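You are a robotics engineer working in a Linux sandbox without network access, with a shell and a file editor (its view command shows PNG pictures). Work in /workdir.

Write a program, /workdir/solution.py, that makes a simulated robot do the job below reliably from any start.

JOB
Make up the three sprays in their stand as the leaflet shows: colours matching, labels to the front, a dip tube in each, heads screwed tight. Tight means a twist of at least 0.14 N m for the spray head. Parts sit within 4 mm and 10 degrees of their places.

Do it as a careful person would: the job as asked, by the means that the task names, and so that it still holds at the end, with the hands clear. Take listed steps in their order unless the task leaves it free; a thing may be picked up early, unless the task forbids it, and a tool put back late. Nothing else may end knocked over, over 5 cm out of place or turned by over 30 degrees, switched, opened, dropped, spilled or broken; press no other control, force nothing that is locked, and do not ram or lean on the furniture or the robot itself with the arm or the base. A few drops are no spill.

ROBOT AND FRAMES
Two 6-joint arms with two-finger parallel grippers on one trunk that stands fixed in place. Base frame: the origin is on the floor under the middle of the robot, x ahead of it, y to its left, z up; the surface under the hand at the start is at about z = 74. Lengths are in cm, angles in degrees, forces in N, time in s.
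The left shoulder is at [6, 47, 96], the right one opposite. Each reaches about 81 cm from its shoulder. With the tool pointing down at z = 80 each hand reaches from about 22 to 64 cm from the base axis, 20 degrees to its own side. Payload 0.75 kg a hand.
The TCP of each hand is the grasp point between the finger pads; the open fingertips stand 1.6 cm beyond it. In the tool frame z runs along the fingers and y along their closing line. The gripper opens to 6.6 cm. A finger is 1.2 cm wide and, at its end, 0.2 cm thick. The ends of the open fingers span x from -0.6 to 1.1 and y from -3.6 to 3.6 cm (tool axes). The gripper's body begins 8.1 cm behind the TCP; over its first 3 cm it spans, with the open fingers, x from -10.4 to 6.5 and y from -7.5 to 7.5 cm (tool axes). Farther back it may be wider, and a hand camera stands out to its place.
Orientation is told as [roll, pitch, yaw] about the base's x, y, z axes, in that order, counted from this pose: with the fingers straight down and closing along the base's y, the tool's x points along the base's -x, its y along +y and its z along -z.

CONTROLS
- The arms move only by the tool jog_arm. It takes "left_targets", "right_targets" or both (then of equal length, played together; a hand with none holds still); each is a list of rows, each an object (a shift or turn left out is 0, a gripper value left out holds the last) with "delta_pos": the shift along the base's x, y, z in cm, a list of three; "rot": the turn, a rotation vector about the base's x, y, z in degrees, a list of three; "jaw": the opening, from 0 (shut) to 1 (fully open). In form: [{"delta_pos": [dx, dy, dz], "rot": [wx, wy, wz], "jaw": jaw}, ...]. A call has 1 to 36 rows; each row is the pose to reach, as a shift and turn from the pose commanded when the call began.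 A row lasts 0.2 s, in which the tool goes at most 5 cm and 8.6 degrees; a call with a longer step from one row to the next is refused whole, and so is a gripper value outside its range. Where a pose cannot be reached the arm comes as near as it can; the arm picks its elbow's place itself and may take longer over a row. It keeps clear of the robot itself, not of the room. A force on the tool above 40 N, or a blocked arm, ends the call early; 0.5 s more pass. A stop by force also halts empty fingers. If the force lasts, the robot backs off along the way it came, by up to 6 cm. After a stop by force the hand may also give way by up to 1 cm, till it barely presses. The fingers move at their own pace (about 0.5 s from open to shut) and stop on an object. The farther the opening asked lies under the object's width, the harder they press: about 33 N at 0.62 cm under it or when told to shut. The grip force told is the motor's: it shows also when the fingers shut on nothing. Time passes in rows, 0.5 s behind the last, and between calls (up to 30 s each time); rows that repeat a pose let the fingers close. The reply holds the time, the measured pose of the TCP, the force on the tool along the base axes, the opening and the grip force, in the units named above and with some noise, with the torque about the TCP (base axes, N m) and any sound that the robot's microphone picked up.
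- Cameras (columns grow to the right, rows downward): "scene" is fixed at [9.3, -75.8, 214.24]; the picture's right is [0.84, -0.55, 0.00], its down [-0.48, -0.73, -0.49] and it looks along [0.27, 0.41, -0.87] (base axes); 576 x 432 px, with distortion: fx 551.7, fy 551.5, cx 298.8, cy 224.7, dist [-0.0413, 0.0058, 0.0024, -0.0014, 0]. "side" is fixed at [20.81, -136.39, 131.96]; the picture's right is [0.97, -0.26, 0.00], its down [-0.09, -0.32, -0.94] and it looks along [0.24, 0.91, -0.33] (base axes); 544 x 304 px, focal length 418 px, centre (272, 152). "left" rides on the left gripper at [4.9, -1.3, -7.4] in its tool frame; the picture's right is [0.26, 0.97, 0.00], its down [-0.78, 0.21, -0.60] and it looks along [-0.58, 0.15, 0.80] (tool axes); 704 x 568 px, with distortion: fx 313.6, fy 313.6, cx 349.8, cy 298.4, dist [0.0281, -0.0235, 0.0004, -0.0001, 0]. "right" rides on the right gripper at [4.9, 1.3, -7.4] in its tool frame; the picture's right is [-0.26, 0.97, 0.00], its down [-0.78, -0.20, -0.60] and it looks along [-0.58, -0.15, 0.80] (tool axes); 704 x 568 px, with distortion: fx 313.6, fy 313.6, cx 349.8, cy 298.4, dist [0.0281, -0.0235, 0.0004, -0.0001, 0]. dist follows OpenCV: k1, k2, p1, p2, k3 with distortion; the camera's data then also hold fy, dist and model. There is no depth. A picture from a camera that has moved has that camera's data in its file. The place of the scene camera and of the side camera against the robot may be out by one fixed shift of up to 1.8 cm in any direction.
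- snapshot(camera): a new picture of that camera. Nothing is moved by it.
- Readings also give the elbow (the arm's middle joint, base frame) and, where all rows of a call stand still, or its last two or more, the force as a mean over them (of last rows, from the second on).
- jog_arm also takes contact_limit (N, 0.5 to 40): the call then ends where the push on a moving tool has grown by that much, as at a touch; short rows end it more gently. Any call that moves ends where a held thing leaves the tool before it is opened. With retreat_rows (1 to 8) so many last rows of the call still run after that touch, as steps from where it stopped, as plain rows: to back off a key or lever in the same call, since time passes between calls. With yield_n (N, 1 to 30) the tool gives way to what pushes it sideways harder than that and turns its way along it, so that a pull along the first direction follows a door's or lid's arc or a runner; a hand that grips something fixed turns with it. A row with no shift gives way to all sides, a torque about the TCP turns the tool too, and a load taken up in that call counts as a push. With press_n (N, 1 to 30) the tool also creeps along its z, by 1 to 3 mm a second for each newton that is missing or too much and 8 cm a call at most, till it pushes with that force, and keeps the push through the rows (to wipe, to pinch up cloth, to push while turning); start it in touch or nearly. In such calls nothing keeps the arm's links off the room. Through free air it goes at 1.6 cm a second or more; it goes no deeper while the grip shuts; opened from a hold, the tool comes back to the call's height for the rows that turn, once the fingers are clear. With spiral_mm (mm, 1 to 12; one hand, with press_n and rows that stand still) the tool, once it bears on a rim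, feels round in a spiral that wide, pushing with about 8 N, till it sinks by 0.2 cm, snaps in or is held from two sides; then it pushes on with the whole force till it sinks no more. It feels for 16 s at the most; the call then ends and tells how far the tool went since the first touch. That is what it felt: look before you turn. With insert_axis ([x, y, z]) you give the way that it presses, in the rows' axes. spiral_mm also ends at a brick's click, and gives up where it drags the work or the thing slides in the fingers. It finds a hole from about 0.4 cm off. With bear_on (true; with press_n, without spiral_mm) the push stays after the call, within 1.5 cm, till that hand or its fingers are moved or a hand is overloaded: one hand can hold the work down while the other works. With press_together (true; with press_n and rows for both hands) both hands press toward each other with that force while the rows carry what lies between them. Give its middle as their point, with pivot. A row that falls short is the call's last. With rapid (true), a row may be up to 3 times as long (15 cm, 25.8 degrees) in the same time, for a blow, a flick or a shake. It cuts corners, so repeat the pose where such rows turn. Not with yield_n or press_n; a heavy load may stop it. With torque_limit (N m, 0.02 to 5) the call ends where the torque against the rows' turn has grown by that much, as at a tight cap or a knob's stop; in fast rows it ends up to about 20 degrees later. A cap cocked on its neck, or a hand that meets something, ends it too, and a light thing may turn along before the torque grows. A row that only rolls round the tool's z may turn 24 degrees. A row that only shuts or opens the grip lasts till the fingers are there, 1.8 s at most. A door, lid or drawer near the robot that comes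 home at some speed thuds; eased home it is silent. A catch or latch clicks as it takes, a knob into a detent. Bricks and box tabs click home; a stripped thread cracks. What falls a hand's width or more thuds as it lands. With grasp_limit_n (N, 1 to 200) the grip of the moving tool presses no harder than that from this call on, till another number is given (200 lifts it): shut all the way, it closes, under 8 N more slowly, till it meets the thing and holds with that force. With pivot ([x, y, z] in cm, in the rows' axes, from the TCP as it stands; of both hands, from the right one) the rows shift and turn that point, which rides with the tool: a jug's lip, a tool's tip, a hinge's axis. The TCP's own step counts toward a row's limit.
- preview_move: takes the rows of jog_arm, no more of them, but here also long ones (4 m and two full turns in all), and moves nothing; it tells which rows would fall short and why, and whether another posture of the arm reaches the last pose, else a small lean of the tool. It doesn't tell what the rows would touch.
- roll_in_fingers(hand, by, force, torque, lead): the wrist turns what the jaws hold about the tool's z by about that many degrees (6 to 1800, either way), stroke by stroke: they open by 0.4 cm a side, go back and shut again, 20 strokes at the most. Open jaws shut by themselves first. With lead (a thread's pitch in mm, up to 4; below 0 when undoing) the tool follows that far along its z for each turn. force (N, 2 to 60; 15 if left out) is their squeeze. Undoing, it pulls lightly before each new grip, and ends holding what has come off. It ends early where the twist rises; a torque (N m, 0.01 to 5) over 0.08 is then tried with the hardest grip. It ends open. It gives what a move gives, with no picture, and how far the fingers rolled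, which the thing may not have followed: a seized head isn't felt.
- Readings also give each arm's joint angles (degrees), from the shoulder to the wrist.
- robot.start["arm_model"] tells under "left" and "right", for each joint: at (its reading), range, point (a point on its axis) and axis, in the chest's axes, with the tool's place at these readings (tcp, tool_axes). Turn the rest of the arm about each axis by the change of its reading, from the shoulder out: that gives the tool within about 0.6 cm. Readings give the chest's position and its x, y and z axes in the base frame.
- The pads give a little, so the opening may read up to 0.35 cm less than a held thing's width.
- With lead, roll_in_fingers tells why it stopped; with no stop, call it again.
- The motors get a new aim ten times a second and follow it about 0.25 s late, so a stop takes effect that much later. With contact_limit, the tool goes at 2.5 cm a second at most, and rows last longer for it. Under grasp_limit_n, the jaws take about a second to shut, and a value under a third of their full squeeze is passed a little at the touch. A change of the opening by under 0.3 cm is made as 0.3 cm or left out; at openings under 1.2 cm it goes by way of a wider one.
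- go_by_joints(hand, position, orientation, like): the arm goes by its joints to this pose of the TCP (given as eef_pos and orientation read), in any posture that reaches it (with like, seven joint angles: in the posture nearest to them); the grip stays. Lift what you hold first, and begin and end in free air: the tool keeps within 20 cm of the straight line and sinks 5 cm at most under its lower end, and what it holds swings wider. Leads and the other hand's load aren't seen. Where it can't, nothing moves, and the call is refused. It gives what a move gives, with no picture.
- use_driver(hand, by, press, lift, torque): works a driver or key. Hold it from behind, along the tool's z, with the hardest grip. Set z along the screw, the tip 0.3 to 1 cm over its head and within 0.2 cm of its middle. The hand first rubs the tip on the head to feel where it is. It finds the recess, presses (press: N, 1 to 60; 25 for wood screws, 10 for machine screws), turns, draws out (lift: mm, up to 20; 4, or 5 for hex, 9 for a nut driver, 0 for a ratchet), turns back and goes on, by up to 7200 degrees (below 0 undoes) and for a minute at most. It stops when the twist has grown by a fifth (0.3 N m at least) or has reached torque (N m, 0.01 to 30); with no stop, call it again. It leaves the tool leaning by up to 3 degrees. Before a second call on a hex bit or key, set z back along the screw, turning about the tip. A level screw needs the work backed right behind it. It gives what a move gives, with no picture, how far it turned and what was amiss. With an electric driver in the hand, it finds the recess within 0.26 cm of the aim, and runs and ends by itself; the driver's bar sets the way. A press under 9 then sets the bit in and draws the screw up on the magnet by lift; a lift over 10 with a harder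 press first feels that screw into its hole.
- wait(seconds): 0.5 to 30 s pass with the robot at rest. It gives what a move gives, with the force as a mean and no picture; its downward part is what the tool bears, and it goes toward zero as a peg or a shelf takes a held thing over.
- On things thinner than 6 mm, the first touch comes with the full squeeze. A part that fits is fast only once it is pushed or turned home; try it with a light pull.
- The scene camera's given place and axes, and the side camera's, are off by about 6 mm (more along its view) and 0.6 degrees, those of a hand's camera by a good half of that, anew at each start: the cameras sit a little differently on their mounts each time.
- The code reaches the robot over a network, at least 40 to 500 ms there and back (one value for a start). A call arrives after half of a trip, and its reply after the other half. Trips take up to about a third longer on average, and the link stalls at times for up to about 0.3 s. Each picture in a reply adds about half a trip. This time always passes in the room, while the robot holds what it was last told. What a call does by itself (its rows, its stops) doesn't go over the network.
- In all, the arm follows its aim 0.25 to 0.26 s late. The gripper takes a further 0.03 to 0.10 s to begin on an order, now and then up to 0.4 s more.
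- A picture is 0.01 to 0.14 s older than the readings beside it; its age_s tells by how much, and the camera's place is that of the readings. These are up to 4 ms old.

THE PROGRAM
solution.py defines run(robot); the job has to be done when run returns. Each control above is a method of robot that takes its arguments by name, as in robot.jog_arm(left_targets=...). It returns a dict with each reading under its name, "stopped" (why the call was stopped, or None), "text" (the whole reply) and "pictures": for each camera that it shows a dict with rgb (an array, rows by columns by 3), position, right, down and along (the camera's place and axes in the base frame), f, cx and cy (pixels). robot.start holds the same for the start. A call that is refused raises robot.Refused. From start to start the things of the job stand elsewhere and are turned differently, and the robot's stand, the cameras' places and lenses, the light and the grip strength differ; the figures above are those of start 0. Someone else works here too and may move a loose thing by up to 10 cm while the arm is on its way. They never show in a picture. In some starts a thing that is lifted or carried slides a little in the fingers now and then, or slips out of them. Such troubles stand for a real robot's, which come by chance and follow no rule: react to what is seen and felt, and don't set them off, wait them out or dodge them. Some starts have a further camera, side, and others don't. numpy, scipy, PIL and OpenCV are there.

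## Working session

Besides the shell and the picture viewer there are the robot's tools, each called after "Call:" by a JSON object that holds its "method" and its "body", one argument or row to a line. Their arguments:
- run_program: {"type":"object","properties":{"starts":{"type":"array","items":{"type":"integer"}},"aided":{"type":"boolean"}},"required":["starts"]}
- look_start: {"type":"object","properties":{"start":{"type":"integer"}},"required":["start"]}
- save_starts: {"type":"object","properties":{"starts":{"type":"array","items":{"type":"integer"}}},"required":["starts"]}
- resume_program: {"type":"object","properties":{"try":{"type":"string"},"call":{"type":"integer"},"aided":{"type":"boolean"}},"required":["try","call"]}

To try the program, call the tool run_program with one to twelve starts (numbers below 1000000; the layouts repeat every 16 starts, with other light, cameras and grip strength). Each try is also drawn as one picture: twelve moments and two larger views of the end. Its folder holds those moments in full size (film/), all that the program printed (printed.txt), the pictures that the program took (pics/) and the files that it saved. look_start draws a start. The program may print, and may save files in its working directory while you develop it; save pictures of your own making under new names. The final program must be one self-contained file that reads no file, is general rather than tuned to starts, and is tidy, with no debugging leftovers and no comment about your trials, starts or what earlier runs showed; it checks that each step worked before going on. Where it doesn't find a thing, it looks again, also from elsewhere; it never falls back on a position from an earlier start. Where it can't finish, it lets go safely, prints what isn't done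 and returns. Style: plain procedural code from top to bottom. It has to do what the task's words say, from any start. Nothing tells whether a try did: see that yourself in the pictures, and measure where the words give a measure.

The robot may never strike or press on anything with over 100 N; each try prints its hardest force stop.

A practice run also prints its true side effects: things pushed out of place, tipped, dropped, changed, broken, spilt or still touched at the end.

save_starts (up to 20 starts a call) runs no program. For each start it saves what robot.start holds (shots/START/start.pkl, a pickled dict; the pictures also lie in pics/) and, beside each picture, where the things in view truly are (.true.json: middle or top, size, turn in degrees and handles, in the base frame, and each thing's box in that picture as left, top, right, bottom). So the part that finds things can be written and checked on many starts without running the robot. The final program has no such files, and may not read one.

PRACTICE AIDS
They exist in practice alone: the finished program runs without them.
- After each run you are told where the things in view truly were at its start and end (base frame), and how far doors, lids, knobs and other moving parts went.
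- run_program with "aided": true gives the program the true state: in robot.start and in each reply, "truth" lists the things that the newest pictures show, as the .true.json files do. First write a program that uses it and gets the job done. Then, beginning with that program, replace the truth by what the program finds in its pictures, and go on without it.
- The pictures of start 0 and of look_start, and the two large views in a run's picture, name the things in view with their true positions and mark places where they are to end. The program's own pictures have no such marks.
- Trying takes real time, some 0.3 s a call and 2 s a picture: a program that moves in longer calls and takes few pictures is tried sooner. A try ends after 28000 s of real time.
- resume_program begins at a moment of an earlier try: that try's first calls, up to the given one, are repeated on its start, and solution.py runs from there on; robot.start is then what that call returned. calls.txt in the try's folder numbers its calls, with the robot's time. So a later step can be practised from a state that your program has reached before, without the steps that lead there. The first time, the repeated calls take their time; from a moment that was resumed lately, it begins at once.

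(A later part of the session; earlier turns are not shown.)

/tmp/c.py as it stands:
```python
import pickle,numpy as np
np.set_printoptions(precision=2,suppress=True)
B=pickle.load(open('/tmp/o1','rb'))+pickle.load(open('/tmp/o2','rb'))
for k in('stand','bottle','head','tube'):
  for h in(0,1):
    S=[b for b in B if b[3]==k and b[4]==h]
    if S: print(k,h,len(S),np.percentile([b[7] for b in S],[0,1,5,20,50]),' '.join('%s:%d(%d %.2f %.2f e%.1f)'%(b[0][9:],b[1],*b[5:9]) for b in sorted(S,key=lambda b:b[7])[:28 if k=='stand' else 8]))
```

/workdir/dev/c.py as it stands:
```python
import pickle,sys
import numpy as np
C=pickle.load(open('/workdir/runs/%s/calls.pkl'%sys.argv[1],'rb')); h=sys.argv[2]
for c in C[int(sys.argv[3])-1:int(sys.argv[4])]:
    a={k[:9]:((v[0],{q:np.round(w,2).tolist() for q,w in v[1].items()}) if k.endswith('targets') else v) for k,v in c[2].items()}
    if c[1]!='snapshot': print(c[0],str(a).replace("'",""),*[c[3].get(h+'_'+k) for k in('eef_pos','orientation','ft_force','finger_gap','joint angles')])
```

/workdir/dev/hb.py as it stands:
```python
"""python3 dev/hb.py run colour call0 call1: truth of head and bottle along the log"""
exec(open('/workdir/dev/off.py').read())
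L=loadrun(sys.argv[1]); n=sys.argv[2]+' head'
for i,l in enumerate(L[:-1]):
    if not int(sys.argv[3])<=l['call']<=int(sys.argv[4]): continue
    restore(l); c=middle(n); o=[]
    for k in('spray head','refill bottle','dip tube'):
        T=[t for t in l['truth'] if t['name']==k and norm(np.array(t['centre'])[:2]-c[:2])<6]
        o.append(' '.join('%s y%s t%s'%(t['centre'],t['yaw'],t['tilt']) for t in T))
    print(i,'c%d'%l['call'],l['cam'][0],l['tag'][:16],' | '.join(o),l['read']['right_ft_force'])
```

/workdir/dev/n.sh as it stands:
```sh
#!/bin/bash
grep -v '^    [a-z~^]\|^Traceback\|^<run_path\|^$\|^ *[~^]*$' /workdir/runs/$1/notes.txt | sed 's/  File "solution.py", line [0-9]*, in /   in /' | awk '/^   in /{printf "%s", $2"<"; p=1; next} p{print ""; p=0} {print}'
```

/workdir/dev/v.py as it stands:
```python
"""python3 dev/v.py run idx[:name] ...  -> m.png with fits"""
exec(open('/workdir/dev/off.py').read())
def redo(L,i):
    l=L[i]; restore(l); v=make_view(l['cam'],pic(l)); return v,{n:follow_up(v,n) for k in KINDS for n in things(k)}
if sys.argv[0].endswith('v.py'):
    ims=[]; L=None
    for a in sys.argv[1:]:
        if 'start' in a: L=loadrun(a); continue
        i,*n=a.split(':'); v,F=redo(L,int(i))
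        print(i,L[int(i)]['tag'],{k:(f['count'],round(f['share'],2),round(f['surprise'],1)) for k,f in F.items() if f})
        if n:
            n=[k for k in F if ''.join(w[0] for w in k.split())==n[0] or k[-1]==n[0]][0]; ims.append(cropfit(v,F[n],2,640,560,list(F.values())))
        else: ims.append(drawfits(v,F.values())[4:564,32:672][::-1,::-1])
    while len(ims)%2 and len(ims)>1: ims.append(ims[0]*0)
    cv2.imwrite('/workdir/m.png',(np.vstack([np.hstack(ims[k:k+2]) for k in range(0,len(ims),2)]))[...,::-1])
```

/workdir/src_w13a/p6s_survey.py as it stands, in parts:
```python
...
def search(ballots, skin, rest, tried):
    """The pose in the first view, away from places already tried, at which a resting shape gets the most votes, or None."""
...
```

View /workdir/runs/028_start181/film.png

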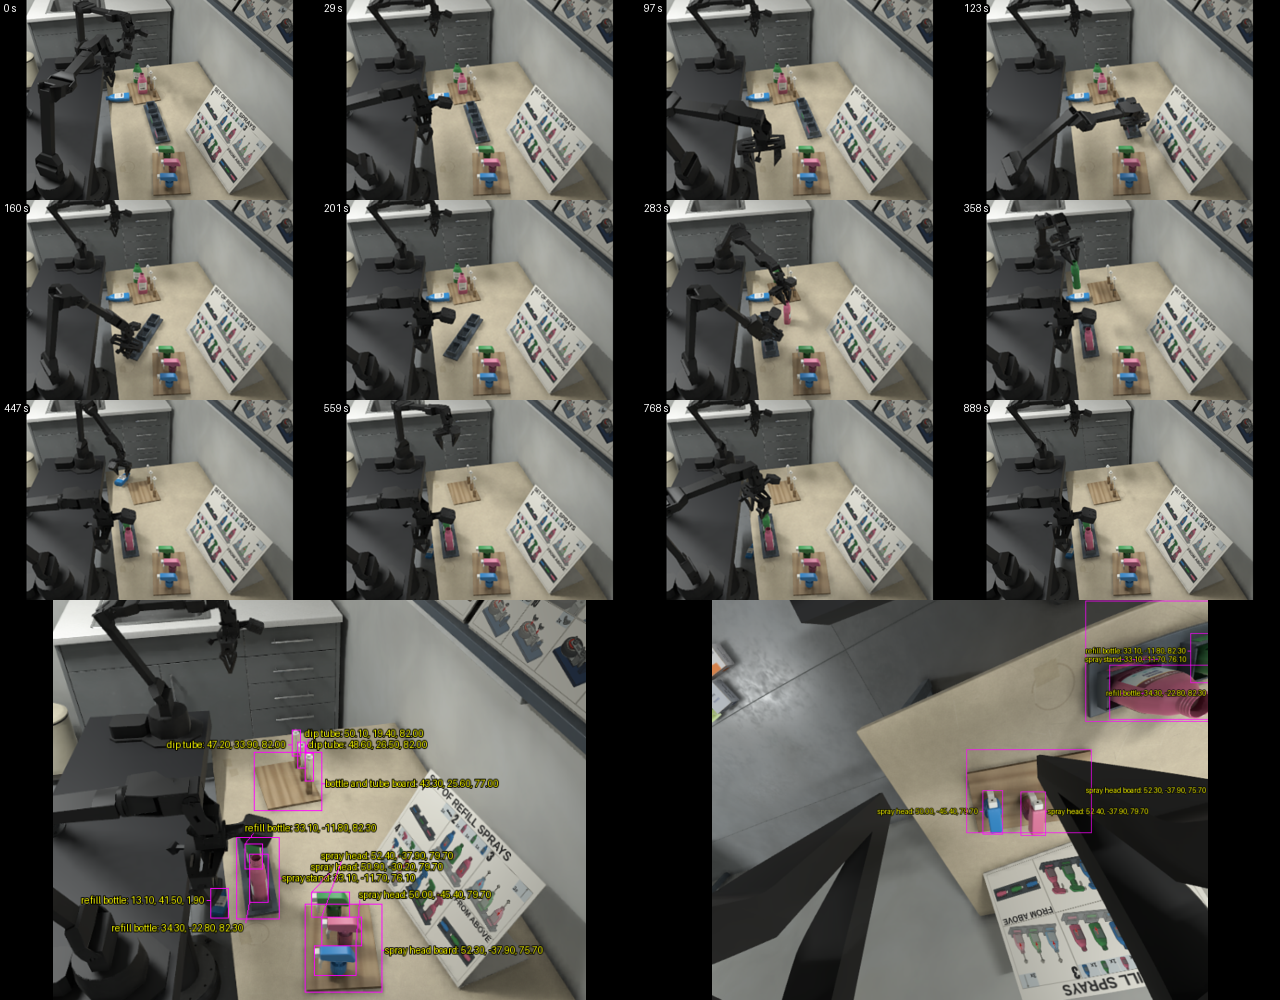

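```bash
cd /workdir && dev/n.sh 028_start185 | cut -c1-220 | awk '/STAGED blue head/{p=1} p' | head -60; dev/n.sh 028_start179 | cut -c1-220 | awk '/STAGED dip/{p=1} p' | grep -vE '^   #(8|9|10|11)[0-9] ' | head -70
```

```text
c665 t1132 TROUBLE STAGED blue head at [ 47.72 -39.52]
work<next_step<carry<place<
    STAGED.append(name); stage(hand,name)
stage<
c692 t1175 placed blue head surveyed [ 46.9  -40.21  75.58] lean 98
        true [46.9, -40.8, 75.6] y78.0 t98 z[73.4, 77.9] | est-true [-0.29 -0.11 -0.  ] y-0.5 t98.2
c692 t1175 carry blue head right collar to blue bottle [0. 0.] cost 33.7 tilt -60
   #188 c695 r aim<grasp<pick: s(66 0.56 0.8) bh(165 0.91 0.6) gh(34 1.00 0.4) ph(68 0.99 0.3)
   #189 c698 r aim<grasp<pick: s(68 0.53 0.5) bh(165 0.85 0.6) gh(36 1.00 0.5) ph(60 0.97 0.7)
   #190 c703 r aim<grasp<pick: s(48 0.52 1.4) bh(190 0.68 1.8) gh(39 1.00 0.1) ph(28 1.00 0.5)
   #191 c708 r aim<grasp<pick: s(48 0.54 1.2) bh(189 0.79 0.8) gh(40 1.00 0.4) ph(29 1.00 0.4)
   #192 c713 r aim<grasp<pick: s(46 0.46 1.3) bh(192 0.85 1.5) gh(39 1.00 0.4) ph(26 1.00 0.4)
   #193 c717 r aim<grasp<pick: s(43 0.26 1.0) bh(191 0.84 1.6) gh(40 0.98 0.1) ph(21 1.00 0.1)
   #194 c722 r pick: s(69 0.99 0.3) bh(167 0.66 4.2) gh(120 0.91 1.0) ph(63 0.97 0.4)
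   #195 c725 r lower<place<place: s(24 1.00 0.5) bb(85 0.96 0.6) bh(166 0.77 1.3) dt3(47 0.81 0.9)
   #196 c728 l aim<lower<place<place: s(98 0.96 0.8) bb(56 1.00 0.3) gb(72 0.79 0.4) bh(74 0.91 1.3) gh(47 0.94 0.3) ph(12 0.86 0.1) dt3(16 0.72 0.1)
   #197 c730 r aim<lower<place<place: s(25 1.00 0.2) bb(88 0.96 0.4) gb(12 1.00 0.1) bh(165 0.69 1.2) dt3(50 0.72 0.6)
   #198 c733 l aim<lower<place<place: s(88 0.94 0.2) bb(57 1.00 0.1) gb(72 0.79 0.1) bh(71 0.92 0.7) gh(47 0.94 0.1) ph(13 0.82 0.0) dt3(16 0.72 0.1)
   #199 c735 r aim<lower<place<place: s(22 1.00 0.2) bb(89 0.95 0.5) bh(165 0.69 0.6) dt3(40 0.87 0.7)
   #200 c739 l aim<lower<place<place: s(88 0.93 0.1) bb(56 1.00 0.1) gb(72 0.79 0.1) bh(67 0.94 0.5) gh(47 0.94 0.1)
   #201 c741 r aim<lower<place<place: bb(107 0.96 0.2) bh(158 0.68 0.4) dt3(26 0.89 0.2)
   #202 c745 l is_in_line<lower<place<place: s(87 0.97 0.2) bb(48 1.00 0.2) gb(72 0.79 0.1) bh(68 0.95 0.9) gh(47 0.94 0.1)
   #203 c747 r is_in_line<lower<place<place: bb(103 0.88 0.6) bh(142 0.64 0.6)
c747 t1256 lowered blue head [-0.27  0.49 -0.36 -0.01  0.05  0.05] True
        true [46.1, -23.6, 92.1] y-149.0 t0 z[88.6, 95.6] | est-true [-0.24 -0.12  0.01] y0.3 t0.4
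   #204 c752 r place<place: s(14 1.00 0.2) bb(67 1.00 0.7) bh(145 0.78 1.1)
c752 t1264 placed blue head [ 0.04  0.11 -0.73  0.05  0.05  0.03]
        true [46.1, -23.6, 92.1] y-148.0 t0 z[88.6, 95.6] | est-true [-0.28 -0.13 -0.01] y-1.2 t0.3
c752 t1264 carry blue head right head to blue bottle [0. 0.] cost 0.3 tilt 0
   #205 c756 r aim<grasp<pick: s(144 0.97 0.4) bb(11 1.00 0.2) gb(37 0.96 0.7) bh(120 0.97 1.2) dt1(47 1.00 0.6)
   #206 c760 r aim<grasp<pick: s(130 0.98 0.4) bb(15 1.00 0.2) gb(57 0.94 0.5) bh(159 0.88 0.9) dt1(46 0.99 0.4)
   #207 c765 l is_lifted<unthread<pick: s(179 0.53 0.8) bb(58 1.00 0.5) gb(67 0.81 0.6) bh(64 0.78 1.7) gh(33 0.90 0.7) dt1(13 0.87 0.2)
   #208 c768 r pick: s(100 1.00 0.6) bh(133 0.88 2.4)
   #209 c772 r lower<place<place: s(81 1.00 0.2) bh(140 0.88 0.7) gh(36 0.85 0.4)
   #210 c775 l aim<lower<place<place: s(88 0.97 0.6) bb(57 0.99 0.6) gb(70 0.80 0.4) bh(73 0.92 0.2) gh(46 0.93 0.4) ph(12 0.91 0.0) dt3(17 0.83 0.4)
   #211 c777 r aim<lower<place<place: s(83 1.00 1.4) bh(145 0.86 0.8) gh(36 0.88 0.2)
   #212 c782 l aim<lower<place<place: s(100 0.94 1.4) bb(58 0.98 0.8) gb(70 0.78 0.4) bh(65 0.61 1.0) gh(46 0.93 0.6)
   #213 c784 r aim<lower<place<place: s(85 1.00 0.5) bb(4 0.75 0.1) bh(147 0.90 1.3) gh(32 0.98 0.2)
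   #214 c788 l aim<lower<place<place: s(99 0.95 0.8) bb(57 0.99 0.6) gb(70 0.77 0.3) bh(70 0.90 1.0) gh(46 0.93 0.5)
   #215 c790 r aim<lower<place<place: s(83 0.99 0.6) bh(150 0.88 0.4) gh(38 0.97 0.2)
   #216 c794 l aim<lower<place<place: s(99 0.97 0.6) bb(57 0.99 0.5) gb(70 0.78 0.2) bh(66 0.91 0.6) gh(46 0.93 0.4)
   #217 c796 r aim<lower<place<place: s(81 1.00 0.2) bh(150 0.88 0.3) gh(47 0.90 0.3)
   #218 c801 l aim<lower<place<place: s(98 0.97 0.5) bb(54 1.00 0.4) gb(70 0.79 0.2) bh(66 0.92 0.4) gh(47 0.93 0.3)
   #219 c803 r aim<lower<place<place: s(81 1.00 0.3) bh(148 0.89 0.2) gh(48 0.90 0.4)
   #220 c808 l is_in_line<lower<place<place: s(100 0.97 0.8) bb(49 0.91 0.3) gb(70 0.77 0.2) bh(63 0.95 0.6) gh(47 0.93 0.3)
   #221 c810 r is_in_line<lower<place<place: s(81 1.00 0.3) bh(151 0.85 0.9) gh(43 0.91 0.2)
c810 t1356 lowered blue head [-0.5  -0.21 -0.3   0.05 -0.32  0.42] True
        true [46.0, -24.5, 92.5] y123.0 t1 z[89.0, 96.1] | est-true [-0.27 -0.07  0.01] y0.2 t0.5
c812 t1365 stroke blue head 78 z 89.26 0.16 
   #222 c818 r aim<grasp<tighten: s(135 0.97 0.2) gb(29 0.93 0.3) bh(129 0.10 0.9) dt1(28 1.00 0.4)
c818 t1376 TROUBLE the blue head is not where it was
work<next_step<tighten<grasp<aim<
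c846 t1421 TROUBLE the blue head is not to be seen
work<next_step<
c873 t1470 TROUBLE the blue head is not to be seen
work<next_step<
c900 t1516 TROUBLE the blue head is not to be seen
work<next_step<
c927 t1563 TROUBLE the blue head is not to be seen
work<next_step<
c293 t443 TROUBLE STAGED dip tube 2 at [29.73  8.46]
work<next_step<carry<place<
    STAGED.append(name); stage(hand,name)
stage<
c319 t477 placed dip tube 2 surveyed [ 31.67 -63.42  74.66] lean 89
        true [51.8, 28.3, 82.0] y100.0 t1 z[74.8, 89.2] | est-true [-15.79 -91.55  -7.45] y172.7 t89.0
c319 t477 carry dip tube 1 left tube to blue bottle [0. 0.] cost 9.2 tilt -15
c352 t536 lowered dip tube 1 [-0.06  0.03  0.28 -0.05  0.02  9.54] True
        true [33.7, 0.4, 92.9] y98.0 t0 z[85.7, 100.1] | est-true [0.15 0.02 0.03] y-160.8 t0.2
c358 t542 lowered dip tube 1 [ 0.3  -0.11 -0.03  0.18  0.08 -0.13] True
        true [33.7, 0.2, 83.2] y98.0 t0 z[76.0, 90.4] | est-true [0.3  0.07 0.05] y-161.4 t0.5
c363 t548 placed dip tube 1 [-0.06  0.   -0.05  0.02  0.07 -0.  ]
        true [33.7, 0.4, 83.4] y113.0 t0 z[76.2, 90.6] | est-true [ 0.28  0.01 -0.04] y-176.5 t0.2
c363 t548 carry dip tube 1 right tube to pink bottle [0. 0.] cost 1.5 tilt -15
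c390 t587 lowered dip tube 1 [-0.63 -0.2  -0.09 -0.14 -0.15  9.01] True
        true [32.4, -22.0, 92.4] y83.0 t1 z[85.2, 99.6] | est-true [ 0.57  0.22 -0.08] y-175.2 t0.5
c394 t592 lowered dip tube 1 [ 0.22  0.36  0.12 -0.35  0.23 -0.18] True
        true [32.6, -21.9, 83.3] y84.0 t0 z[76.1, 90.5] | est-true [ 0.68  0.27 -0.17] y-176.1 t0.6
c399 t597 placed dip tube 1 [-0.13 -0.04  0.05 -0.06  0.1  -0.  ]
        true [32.7, -22.0, 83.4] y79.0 t0 z[76.2, 90.6] | est-true [ 0.48  0.13 -0.09] y-171.1 t0.1
c399 t597 carry dip tube 3 left tube to blue bottle [0. 0.] cost 9.0 tilt -15
c424 t629 lowered dip tube 3 [-0.23 -0.19  0.13  0.36  0.02  9.43] True
        true [33.9, 0.3, 92.9] y-25.0 t1 z[85.6, 100.1] | est-true [ 0.28 -0.01 -0.07] y-9.2 t0.3
c428 t634 lowered dip tube 3 [-0.02 -0.17  0.19  0.21  0.02 -0.16] True
        true [33.8, 0.3, 83.2] y-25.0 t0 z[76.0, 90.4] | est-true [0.27 0.06 0.03] y-9.1 t0.3
c433 t639 placed dip tube 3 [ 0.09  0.19  0.5   0.17 -0.08 -0.  ]
        true [33.8, 0.2, 83.4] y-19.0 t0 z[76.2, 90.6] | est-true [ 0.21  0.06 -0.01] y-14.9 t0.2
c433 t639 carry dip tube 3 right tube to green bottle [0. 0.] cost 1.5 tilt -15
   #120 c446 r aim<grasp<pick: s(138 0.95 1.1) bb(56 0.89 0.3) dt3(52 0.95 0.9)
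   #121 c452 r pick: s(40 1.00 0.2) bb(35 1.00 0.3) dt3(130 0.98 2.9)
   #122 c455 r lower<place<place: s(123 0.94 0.4) bb(35 0.93 0.2) gb(37 1.00 0.6) pb(19 0.96 0.5) bh(36 1.00 0.6) gh(56 1.00 0.3) ph(40 0.99 0.2) dt1(31 1.00 0.4) dt2(30 0.78 1.1) dt3(131 0.99 1.2)
   #123 c457 r aim<lower<place<place: s(125 0.95 0.4) bb(35 0.93 0.3) gb(37 1.00 0.6) pb(19 0.92 0.4) bh(36 1.00 0.2) gh(56 1.00 0.2) ph(40 0.99 0.2) dt1(31 1.00 0.2) dt2(30 0.80 0.4) dt3(131 1.00 0.5)
   #124 c462 r aim<lower<place<place: s(137 0.96 0.4) bb(35 0.90 0.4) gb(38 1.00 0.4) pb(19 0.96 0.3) bh(33 1.00 0.2) gh(58 1.00 0.3) ph(38 0.97 0.1) dt1(32 1.00 0.3) dt2(30 0.85 0.3) dt3(132 0.99 0.2)
   #125 c466 r is_in_line<lower<place<place: s(161 0.97 0.5) bb(50 0.93 0.4) gb(55 0.97 0.4) pb(28 0.96 0.4) bh(14 0.80 0.2) gh(62 0.99 0.5) ph(21 0.98 0.1) dt1(30 1.00 0.3) dt2(20 0.75 0.2) dt3(78 0.99 0.1)
c466 t679 lowered dip tube 3 [ 0.11 -0.14  0.1   0.07  0.01  9.27] True
        true [33.0, -10.9, 92.7] y-82.0 t0 z[85.5, 99.9] | est-true [ 0.42  0.18 -0.05] y-13.4 t0.4
   #126 c470 r is_in_line<lower<place<place: s(212 0.94 0.4) bb(57 0.84 0.4) gb(80 0.89 1.1) pb(56 0.98 0.3) gh(16 0.98 0.1) dt1(44 0.96 0.7) dt3(12 1.00 0.2)
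c470 t684 lowered dip tube 3 [ 0.28 -0.21  0.1   0.05  0.22 -0.11] True
        true [33.2, -10.8, 83.3] y-82.0 t0 z[76.1, 90.5] | est-true [ 0.44  0.09 -0.04] y-13.3 t0.5
   #127 c475 r place<place: s(182 0.97 0.6) bb(89 0.94 0.6) gb(63 0.89 0.5) pb(49 0.99 0.2) dt1(39 0.95 0.1) dt3(42 0.99 0.7)
c475 t689 placed dip tube 3 [-0.    0.12 -0.14  0.1   0.02 -0.  ]
        true [33.0, -11.0, 83.4] y-76.0 t0 z[76.2, 90.6] | est-true [ 0.46  0.21 -0.04] y-19.5 t0.2
c475 t689 carry dip tube 2 right tube to None [ 34. -33.] cost 42.3 tilt 90
   #128 c478 r aim<grasp<pick: dt2(151 0.53 0.3)
c478 t695 TROUBLE the dip tube 2 is not where it was
work<next_step<carry<pick<grasp<aim<
c506 t733 placed dip tube 2 surveyed [ 31.68 -63.57  74.21] lean 89
        true [32.7, -22.0, 83.4] y79.0 t0 z[76.2, 90.6] | est-true [  3.32 -41.38  -9.28] y-166.0 t89.2
c506 t733 carry dip tube 2 right tube to None [ 34. -33.] cost 43.8 tilt 90
   #137 c509 r aim<grasp<pick: dt2(150 0.51 0.7)
c509 t740 TROUBLE the dip tube 2 is not where it was
work<next_step<carry<pick<grasp<aim<
c537 t777 placed dip tube 2 surveyed [ 31.64 -63.63  74.15] lean 89
        true [32.7, -22.0, 83.4] y79.0 t0 z[76.2, 90.6] | est-true [  3.27 -41.43  -9.32] y-165.9 t89.5
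c537 t777 carry dip tube 2 right tube to None [ 34. -33.] cost 91.9 tilt 90
   #146 c540 r aim<grasp<pick: dt2(144 0.53 0.8)
c540 t785 TROUBLE the dip tube 2 is not where it was
work<next_step<carry<pick<grasp<aim<
c568 t823 TROUBLE the dip tube 2 is not to be seen
work<next_step<
c595 t864 TROUBLE the dip tube 2 is not to be seen
work<next_step<
c596 t871 TROUBLE GIVEN UP dip tube 2
NoneType: None
c622 t906 carry pink head right head to pink bottle [0. 0.] cost 0.7 tilt 0
   #171 c625 r aim<grasp<pick: bh(183 0.99 0.6) gh(136 0.99 0.6) ph(140 0.98 0.6)
   #172 c629 r aim<grasp<pick: bh(114 0.92 0.5) gh(83 0.95 1.0) ph(200 0.97 0.8)
   #173 c633 r pick: bh(202 0.98 1.0) gh(131 1.00 0.9) ph(180 0.91 1.0)
c638 t933 TROUBLE STAGED pink head at [ 44.15 -16.23]
work<next_step<carry<place<
```

```bash
cd /workdir && python3 dev/hb.py 028_start185 blue 760 830; python3 dev/c.py 028_start185 right 778 815 | cut -c1-230; python3 dev/v.py 028_start185 218:bh 220:bh 221 222 >/dev/null; for r in runs/02[3458]_* runs/027_*; do dev/n.sh $(basename $r) | grep -A1 'lowered [a-z]* head' | grep -v '^--' | paste - - ; done | sed 's/.*head \[//; s/\].*true \[/ /; s/\].*//; s/,//g' | awk '$9>90{print $6, $9, sqrt($4*$4+$5*$5)}' | sort -n | tail -12
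```

```text
206 c760 r aim<grasp<pick [46.1, -23.6, 92.1] y-148.0 t0 | [45.3, -24.1, 82.3] y117.0 t0 | [45.2, -24.0, 83.4] y106.0 t0 [0.5, -0.5, 3.5]
207 c765 l is_lifted<unthre [45.2, -23.4, 93.9] y-96.0 t1 | [45.3, -24.0, 82.3] y120.0 t0 | [45.2, -24.1, 83.4] y111.0 t0 [3.5, 3.5, -2.8]
208 c768 r pick [45.2, -23.5, 94.5] y-96.0 t1 | [45.3, -24.0, 82.3] y120.0 t0 | [45.2, -24.1, 83.4] y111.0 t0 [-1.4, -1.0, -7.1]
209 c772 r lower<place<plac [45.9, -24.4, 94.7] y122.0 t1 | [45.3, -24.0, 82.3] y120.0 t0 | [45.2, -24.1, 83.4] y111.0 t0 [2.3, 2.7, 4.7]
210 c775 l aim<lower<place< [45.9, -24.5, 94.7] y122.0 t1 | [45.3, -24.0, 82.3] y120.0 t0 | [45.2, -24.1, 83.4] y111.0 t0 [2.9, 1.4, 4.6]
211 c777 r aim<lower<place< [45.9, -24.5, 94.7] y122.0 t1 | [45.3, -24.0, 82.3] y120.0 t0 | [45.2, -24.1, 83.4] y111.0 t0 [3.9, 2.6, 5.3]
212 c782 l aim<lower<place< [45.7, -24.7, 93.4] y120.0 t4 | [45.3, -24.0, 82.3] y120.0 t0 | [45.2, -24.1, 83.4] y111.0 t0 [-12.5, -7.7, -4.4]
213 c784 r aim<lower<place< [45.7, -24.7, 93.4] y120.0 t4 | [45.3, -24.0, 82.3] y120.0 t0 | [45.2, -24.1, 83.4] y111.0 t0 [-12.4, -6.9, -2.8]
214 c788 l aim<lower<place< [45.8, -24.7, 93.8] y122.0 t3 | [45.3, -24.0, 82.3] y120.0 t0 | [45.2, -24.1, 83.4] y111.0 t0 [6.7, 4.6, -1.0]
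215 c790 r aim<lower<place< [45.8, -24.7, 93.8] y122.0 t3 | [45.3, -24.0, 82.3] y120.0 t0 | [45.2, -24.1, 83.4] y111.0 t0 [6.7, 4.3, -1.8]
216 c794 l aim<lower<place< [45.8, -24.8, 93.7] y123.0 t2 | [45.3, -24.0, 82.3] y120.0 t0 | [45.2, -24.1, 83.4] y111.0 t0 [9.6, 5.2, -1.1]
217 c796 r aim<lower<place< [45.8, -24.8, 93.7] y123.0 t2 | [45.3, -24.0, 82.3] y120.0 t0 | [45.2, -24.1, 83.4] y111.0 t0 [9.6, 5.9, -1.4]
218 c801 l aim<lower<place< [45.6, -24.7, 93.4] y123.0 t1 | [45.3, -24.0, 82.3] y120.0 t0 | [45.2, -24.1, 83.4] y111.0 t0 [8.2, 4.6, -2.3]
219 c803 r aim<lower<place< [45.6, -24.7, 93.4] y123.0 t1 | [45.3, -24.0, 82.3] y120.0 t0 | [45.2, -24.1, 83.4] y111.0 t0 [9.1, 4.8, -1.0]
220 c808 l is_in_line<lower [46.0, -24.5, 92.6] y123.0 t1 | [45.3, -24.0, 82.0] y120.0 t0 | [45.3, -23.9, 82.9] y111.0 t1 [4.5, 4.5, 16.7]
221 c810 r is_in_line<lower [46.0, -24.5, 92.5] y123.0 t1 | [45.3, -24.0, 82.0] y120.0 t0 | [45.3, -23.9, 82.9] y111.0 t1 [4.5, 3.3, 15.0]
222 c818 r aim<grasp<tighte [45.6, -25.3, 91.9] y47.0 t20 | [45.2, -24.0, 82.3] y119.0 t0 | [45.3, -24.0, 83.4] y76.0 t0 [2.5, 2.1, 5.7]
223 c824 l survey<survey [45.6, -25.3, 91.9] y47.0 t20 | [45.2, -24.0, 82.3] y119.0 t0 | [45.3, -24.0, 83.4] y76.0 t0 [8.3, 0.9, 4.2]
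224 c827 l survey<survey [45.6, -25.3, 91.9] y47.0 t20 | [45.2, -24.0, 82.3] y119.0 t0 | [45.3, -24.0, 83.4] y76.0 t0 [8.4, 1.5, 4.3]
225 c830 l survey<survey [45.6, -25.3, 91.9] y47.0 t20 | [45.2, -24.0, 82.3] y119.0 t0 | [45.3, -24.0, 83.4] y76.0 t0 [8.9, 1.0, 3.9]
778 {right_tar: (1, {delta_pos: [-0.17, -0.37, 0.87], rot: [2.59, -2.56, 0.44]})} [45.41, -23.86, 96.0] [1.1, -1.8, -53.9] [13.2, 8.1, 1.7] 2.18 [31.2, 20.1, 0.0, 81.7, -1.7, 76.9, 85.3]
779 {right_tar: (1, {delta_pos: [-0.07, 0.23, -2.24], rot: [-2.04, 1.9, 0.86]})} [45.28, -23.82, 95.44] [0.5, -2.2, -53.1] [4.1, 1.3, 4.3] 2.18 [31.5, 20.5, 0.0, 82.2, -2.2, 76.5, 85.1]
780 {right_tar: (1, {delta_pos: [0.35, -0.03, 0.87], rot: [0.9, -0.47, -1.05]})} [45.35, -23.91, 95.7] [0.4, -2.0, -53.4] [-12.8, -7.0, -3.4] 2.18 [31.2, 20.5, 0.0, 81.7, -2.0, 77.1, 85.1]
781 {seconds: 0.5} [45.35, -23.91, 95.72] [0.4, -2.0, -53.5] [-12.5, -7.7, -4.4] 2.18 [31.2, 20.5, 0.0, 81.7, -2.0, 77.2, 85.1]
783 {seconds: 0.5} [45.35, -23.91, 95.72] [0.4, -2.0, -53.5] [-12.4, -6.9, -2.8] 2.18 [31.2, 20.5, 0.0, 81.7, -2.0, 77.2, 85.1]
785 {right_tar: (1, {delta_pos: [0.01, 0.45, 1.97], rot: [0.3, -3.35, 2.4]})} [45.41, -23.5, 96.09] [1.2, -3.5, -51.8] [-0.7, -0.4, -5.4] 2.18 [32.3, 20.2, 0.0, 81.5, -3.4, 76.8, 84.7]
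786 {right_tar: (1, {delta_pos: [-0.22, -0.64, -0.46], rot: [-0.19, 1.5, -0.76]})} [45.45, -23.8, 96.14] [1.1, -2.9, -52.3] [7.2, 4.8, -0.8] 2.18 [31.7, 20.1, 0.0, 81.5, -2.8, 77.0, 84.5]
787 {seconds: 0.5} [45.46, -23.84, 96.14] [1.1, -2.9, -52.4] [6.7, 4.6, -1.0] 2.18 [31.6, 20.1, 0.0, 81.5, -2.8, 77.0, 84.5]
789 {seconds: 0.5} [45.46, -23.84, 96.14] [1.1, -2.9, -52.4] [6.7, 4.3, -1.8] 2.18 [31.6, 20.1, 0.0, 81.5, -2.8, 77.0, 84.5]
791 {right_tar: (1, {delta_pos: [-0.06, 0.35, 0.01], rot: [-0.87, -1.41, 1.42]})} [45.48, -23.51, 96.09] [1.6, -3.9, -51.2] [13.5, 8.5, 1.1] 2.18 [32.3, 20.0, 0.0, 81.8, -3.8, 76.2, 84.2]
792 {right_tar: (1, {delta_pos: [-0.05, -0.51, -0.1], rot: [-0.47, 0.61, -1.15]})} [45.38, -23.82, 95.96] [1.2, -4.3, -51.3] [12.5, 7.3, -0.2] 2.18 [32.3, 19.8, 0.0, 82.3, -4.2, 76.3, 84.5]
793 {seconds: 0.5} [45.37, -23.88, 95.98] [1.0, -4.4, -51.4] [9.6, 5.2, -1.1] 2.18 [32.3, 19.8, 0.0, 82.3, -4.4, 76.4, 84.6]
795 {seconds: 0.5} [45.37, -23.88, 95.98] [1.0, -4.4, -51.4] [9.6, 5.9, -1.4] 2.18 [32.3, 19.8, 0.0, 82.3, -4.4, 76.4, 84.6]
797 {right_tar: (1, {delta_pos: [0.19, 0.83, -0.46], rot: [0.57, 0.17, 1.19]})} [45.26, -23.39, 96.15] [1.4, -4.0, -50.9] [-9.3, -5.3, -4.0] 2.18 [32.7, 19.8, 0.0, 82.0, -3.9, 76.4, 84.3]
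798 {right_tar: (1, {delta_pos: [0.16, -0.86, -1.33], rot: [-1.56, 1.21, -0.53]})} [45.59, -23.93, 95.91] [1.2, -4.1, -51.3] [2.9, 2.0, 4.5] 2.18 [31.9, 20.1, 0.0, 82.1, -4.0, 76.2, 84.1]
799 {right_tar: (1, {delta_pos: [-0.46, 0.46, 1.69], rot: [0.8, -1.57, 0.44]})} [45.21, -23.76, 95.75] [0.5, -4.5, -50.7] [5.0, 3.8, -2.9] 2.18 [32.6, 20.1, 0.0, 82.3, -4.5, 76.6, 84.3]
800 {seconds: 0.5} [45.18, -23.78, 95.75] [0.4, -4.6, -50.7] [8.2, 4.6, -2.3] 2.18 [32.6, 20.1, 0.0, 82.3, -4.5, 76.7, 84.3]
802 {seconds: 0.5} [45.18, -23.78, 95.75] [0.4, -4.6, -50.7] [9.1, 4.8, -1.0] 2.18 [32.6, 20.1, 0.0, 82.3, -4.5, 76.7, 84.3]
804 {right_tar: (1, {delta_pos: [0.59, 0.09, 0.74], rot: [1.47, -1.33, -0.02]})} [45.44, -23.7, 96.19] [1.7, -4.2, -50.8] [1.8, 0.9, -4.7] 2.18 [32.3, 19.6, 0.0, 82.3, -4.1, 75.9, 83.9]
805 {right_tar: (2, {delta_pos: [-0.38, 0.04, -3.74], rot: [-2.38, 2.7, 0.1]})} [45.56, -23.57, 95.14] [1.6, -4.8, -50.8] [1.7, 0.3, 10.5] 2.18 [32.6, 20.3, 0.0, 83.2, -4.7, 74.3, 84.5]
806 {right_tar: (2, {delta_pos: [0.09, -0.16, -0.61], rot: [0.31, 0.24, -0.02]})} [45.61, -23.51, 94.84] [2.1, -4.6, -50.8] [5.4, 3.9, 15.7] 2.18 [32.5, 20.4, 0.0, 83.7, -4.5, 73.3, 84.4]
807 {seconds: 0.5} [45.61, -23.52, 94.83] [2.1, -4.6, -50.8] [4.5, 4.5, 16.7] 2.18 [32.5, 20.4, 0.0, 83.7, -4.5, 73.3, 84.4]
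809 {seconds: 0.5} [45.61, -23.52, 94.82] [2.1, -4.6, -50.9] [4.5, 3.3, 15.0] 2.18 [32.5, 20.4, 0.0, 83.8, -4.4, 73.3, 84.4]
811 {left_targ: (20, {delta_pos: [-21.63, 53.45, 9.73], rot: [26.81, 73.05, 125.85]})} [45.62, -23.53, 94.78] [2.1, -4.5, -50.9] [5.8, 4.7, 14.9] 2.18 [32.4, 20.4, 0.0, 83.9, -4.3, 73.2, 84.4]
812 {right_tar: (12, {delta_pos: [0.48, 0.25, 0.72], rot: [2.77, -3.27, -78.15]}), torque_li: 0.3} [46.0, -23.81, 95.0] [5.0, -2.1, -128.7] [-11.1, -7.7, 5.5] 2.18 [32.5, 22.6, 0.0, 79.9, -5.6, 77.8, 162.2]
813 {right_tar: (1, {delta_pos: [0.0, 0.0, 0.0], rot: [0.0, 0.0, 0.0]})} [46.0, -23.81, 94.99] [5.0, -2.1, -128.8] [-9.2, -7.7, 5.2] 2.18 [32.5, 22.6, 0.0, 79.9, -5.5, 77.8, 162.3]
814 {right_tar: (3, {jaw: 1.0}), grasp_lim: 200} [45.88, -23.59, 94.37] [4.3, -2.6, -129.1] [-4.7, -1.8, 0.5] 6.59 [32.5, 23.4, 0.0, 79.9, -5.0, 77.8, 162.5]
815 {right_tar: (3, {delta_pos: [-0.28, 0.3, 5.95], rot: [1.34, -1.98, 0.3]})} [45.76, -23.36, 98.45] [4.4, -2.4, -128.9] [-3.1, -2.2, -7.2] 6.59 [32.9, 21.9, 0.0, 74.3, -4.9, 84.7, 162.1]
```

View /workdir/m.png

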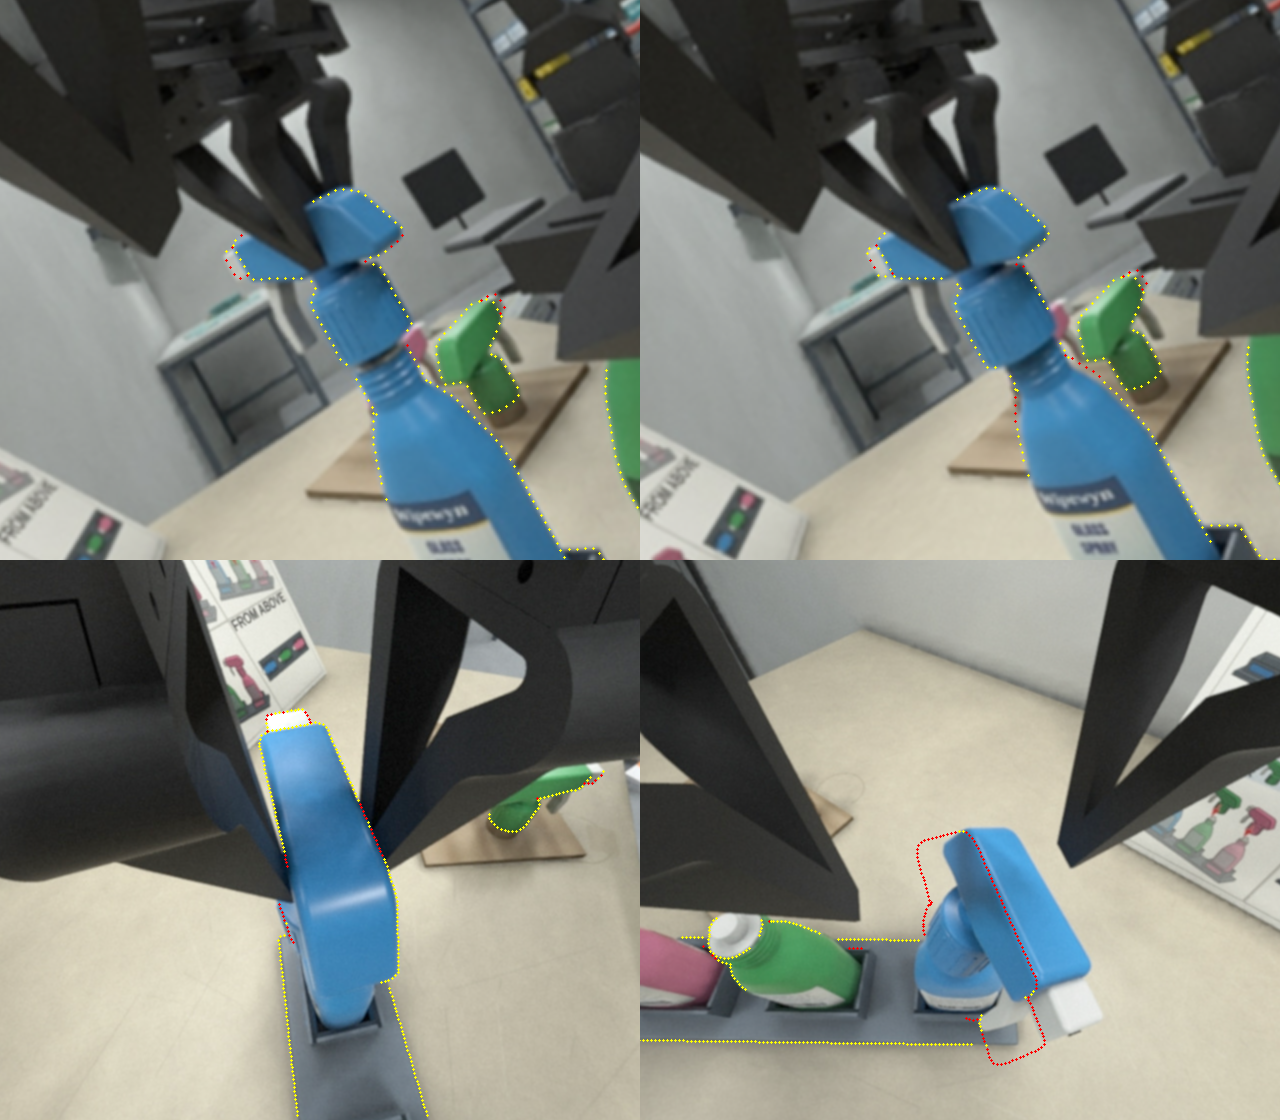

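```bash
cd /workdir && cat > /tmp/s.py <<'E'
import glob,re,numpy as np
R=[]
for f in sorted(glob.glob('runs/02[234578]_*/notes.txt')):
    L=open(f).read().split('\n')
    for i,l in enumerate(L):
        m=re.search(r'lowered (\w+) head \[(.*)\]',l)
        if m and 'true' in L[i+1]:
            v=np.array(m[2].split(),float); t=re.search(r'true \[(.*?)\] y\S+ t(\d+)',L[i+1]); z=float(t[1].split(',')[2])
            if z>90: R.append((v[5],np.hypot(*v[3:5]),np.hypot(*v[:2]),z,f,'RETRY' in L[i+2]))
print(len(R)); A=np.array([r[:4] for r in R]); print(np.percentile(A,(1,10,50,90,97,99),axis=0).round(2))
for r in sorted(R)[-14:]: print(np.round(r[:4],2),r[4:])
print()
for r in sorted(R,key=lambda r:r[1])[-8:]: print(np.round(r[:4],2),r[4:])
E
python3 /tmp/s.py
```

```text
198
[[1.000e-02 1.000e-02 7.000e-02 9.210e+01]
 [4.000e-02 5.000e-02 1.700e-01 9.210e+01]
 [8.000e-02 1.400e-01 4.300e-01 9.210e+01]
 [1.300e-01 2.300e-01 7.600e-01 9.213e+01]
 [1.800e-01 2.700e-01 1.020e+00 9.220e+01]
 [4.300e-01 3.300e-01 1.370e+00 9.251e+01]]
[ 0.15  0.18  0.1  92.1 ] ('runs/025_start143/notes.txt', False)
[ 0.15  0.25  0.66 92.1 ] ('runs/027_start165/notes.txt', False)
[1.60e-01 1.00e-02 5.10e-01 9.21e+01] ('runs/022_start101/notes.txt', False)
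[1.60e-01 7.00e-02 1.30e-01 9.21e+01] ('runs/025_start141/notes.txt', False)
[ 0.16  0.1   0.51 92.1 ] ('runs/027_start170/notes.txt', False)
[ 0.16  0.19  0.23 92.2 ] ('runs/028_start180/notes.txt', False)
[1.80e-01 8.00e-02 5.70e-01 9.21e+01] ('runs/028_start196/notes.txt', False)
[ 0.18  0.1   0.9  92.2 ] ('runs/024_start131/notes.txt', False)
[ 0.2   0.14  1.36 92.2 ] ('runs/024_start132/notes.txt', False)
[ 0.24  0.16  0.47 92.3 ] ('runs/028_start179/notes.txt', False)
[ 0.35  0.22  1.16 92.5 ] ('runs/023_start120/notes.txt', False)
[ 0.42  0.32  0.54 92.5 ] ('runs/028_start185/notes.txt', False)
[ 0.81  0.46  0.32 92.9 ] ('runs/025_start138/notes.txt', True)
[ 0.84  0.52  0.79 92.9 ] ('runs/023_start121/notes.txt', True)

[9.00e-02 2.70e-01 5.90e-01 9.21e+01] ('runs/024_start130/notes.txt', False)
[7.00e-02 2.70e-01 4.20e-01 9.21e+01] ('runs/023_start119/notes.txt', False)
[9.00e-02 2.80e-01 5.60e-01 9.21e+01] ('runs/023_start114/notes.txt', False)
[ 0.13  0.28  0.4  92.1 ] ('runs/027_start162/notes.txt', False)
[9.00e-02 3.00e-01 3.10e-01 9.21e+01] ('runs/023_start119/notes.txt', False)
[ 0.42  0.32  0.54 92.5 ] ('runs/028_start185/notes.txt', False)
[ 0.81  0.46  0.32 92.9 ] ('runs/025_start138/notes.txt', True)
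[ 0.84  0.52  0.79 92.9 ] ('runs/023_start121/notes.txt', True)
```

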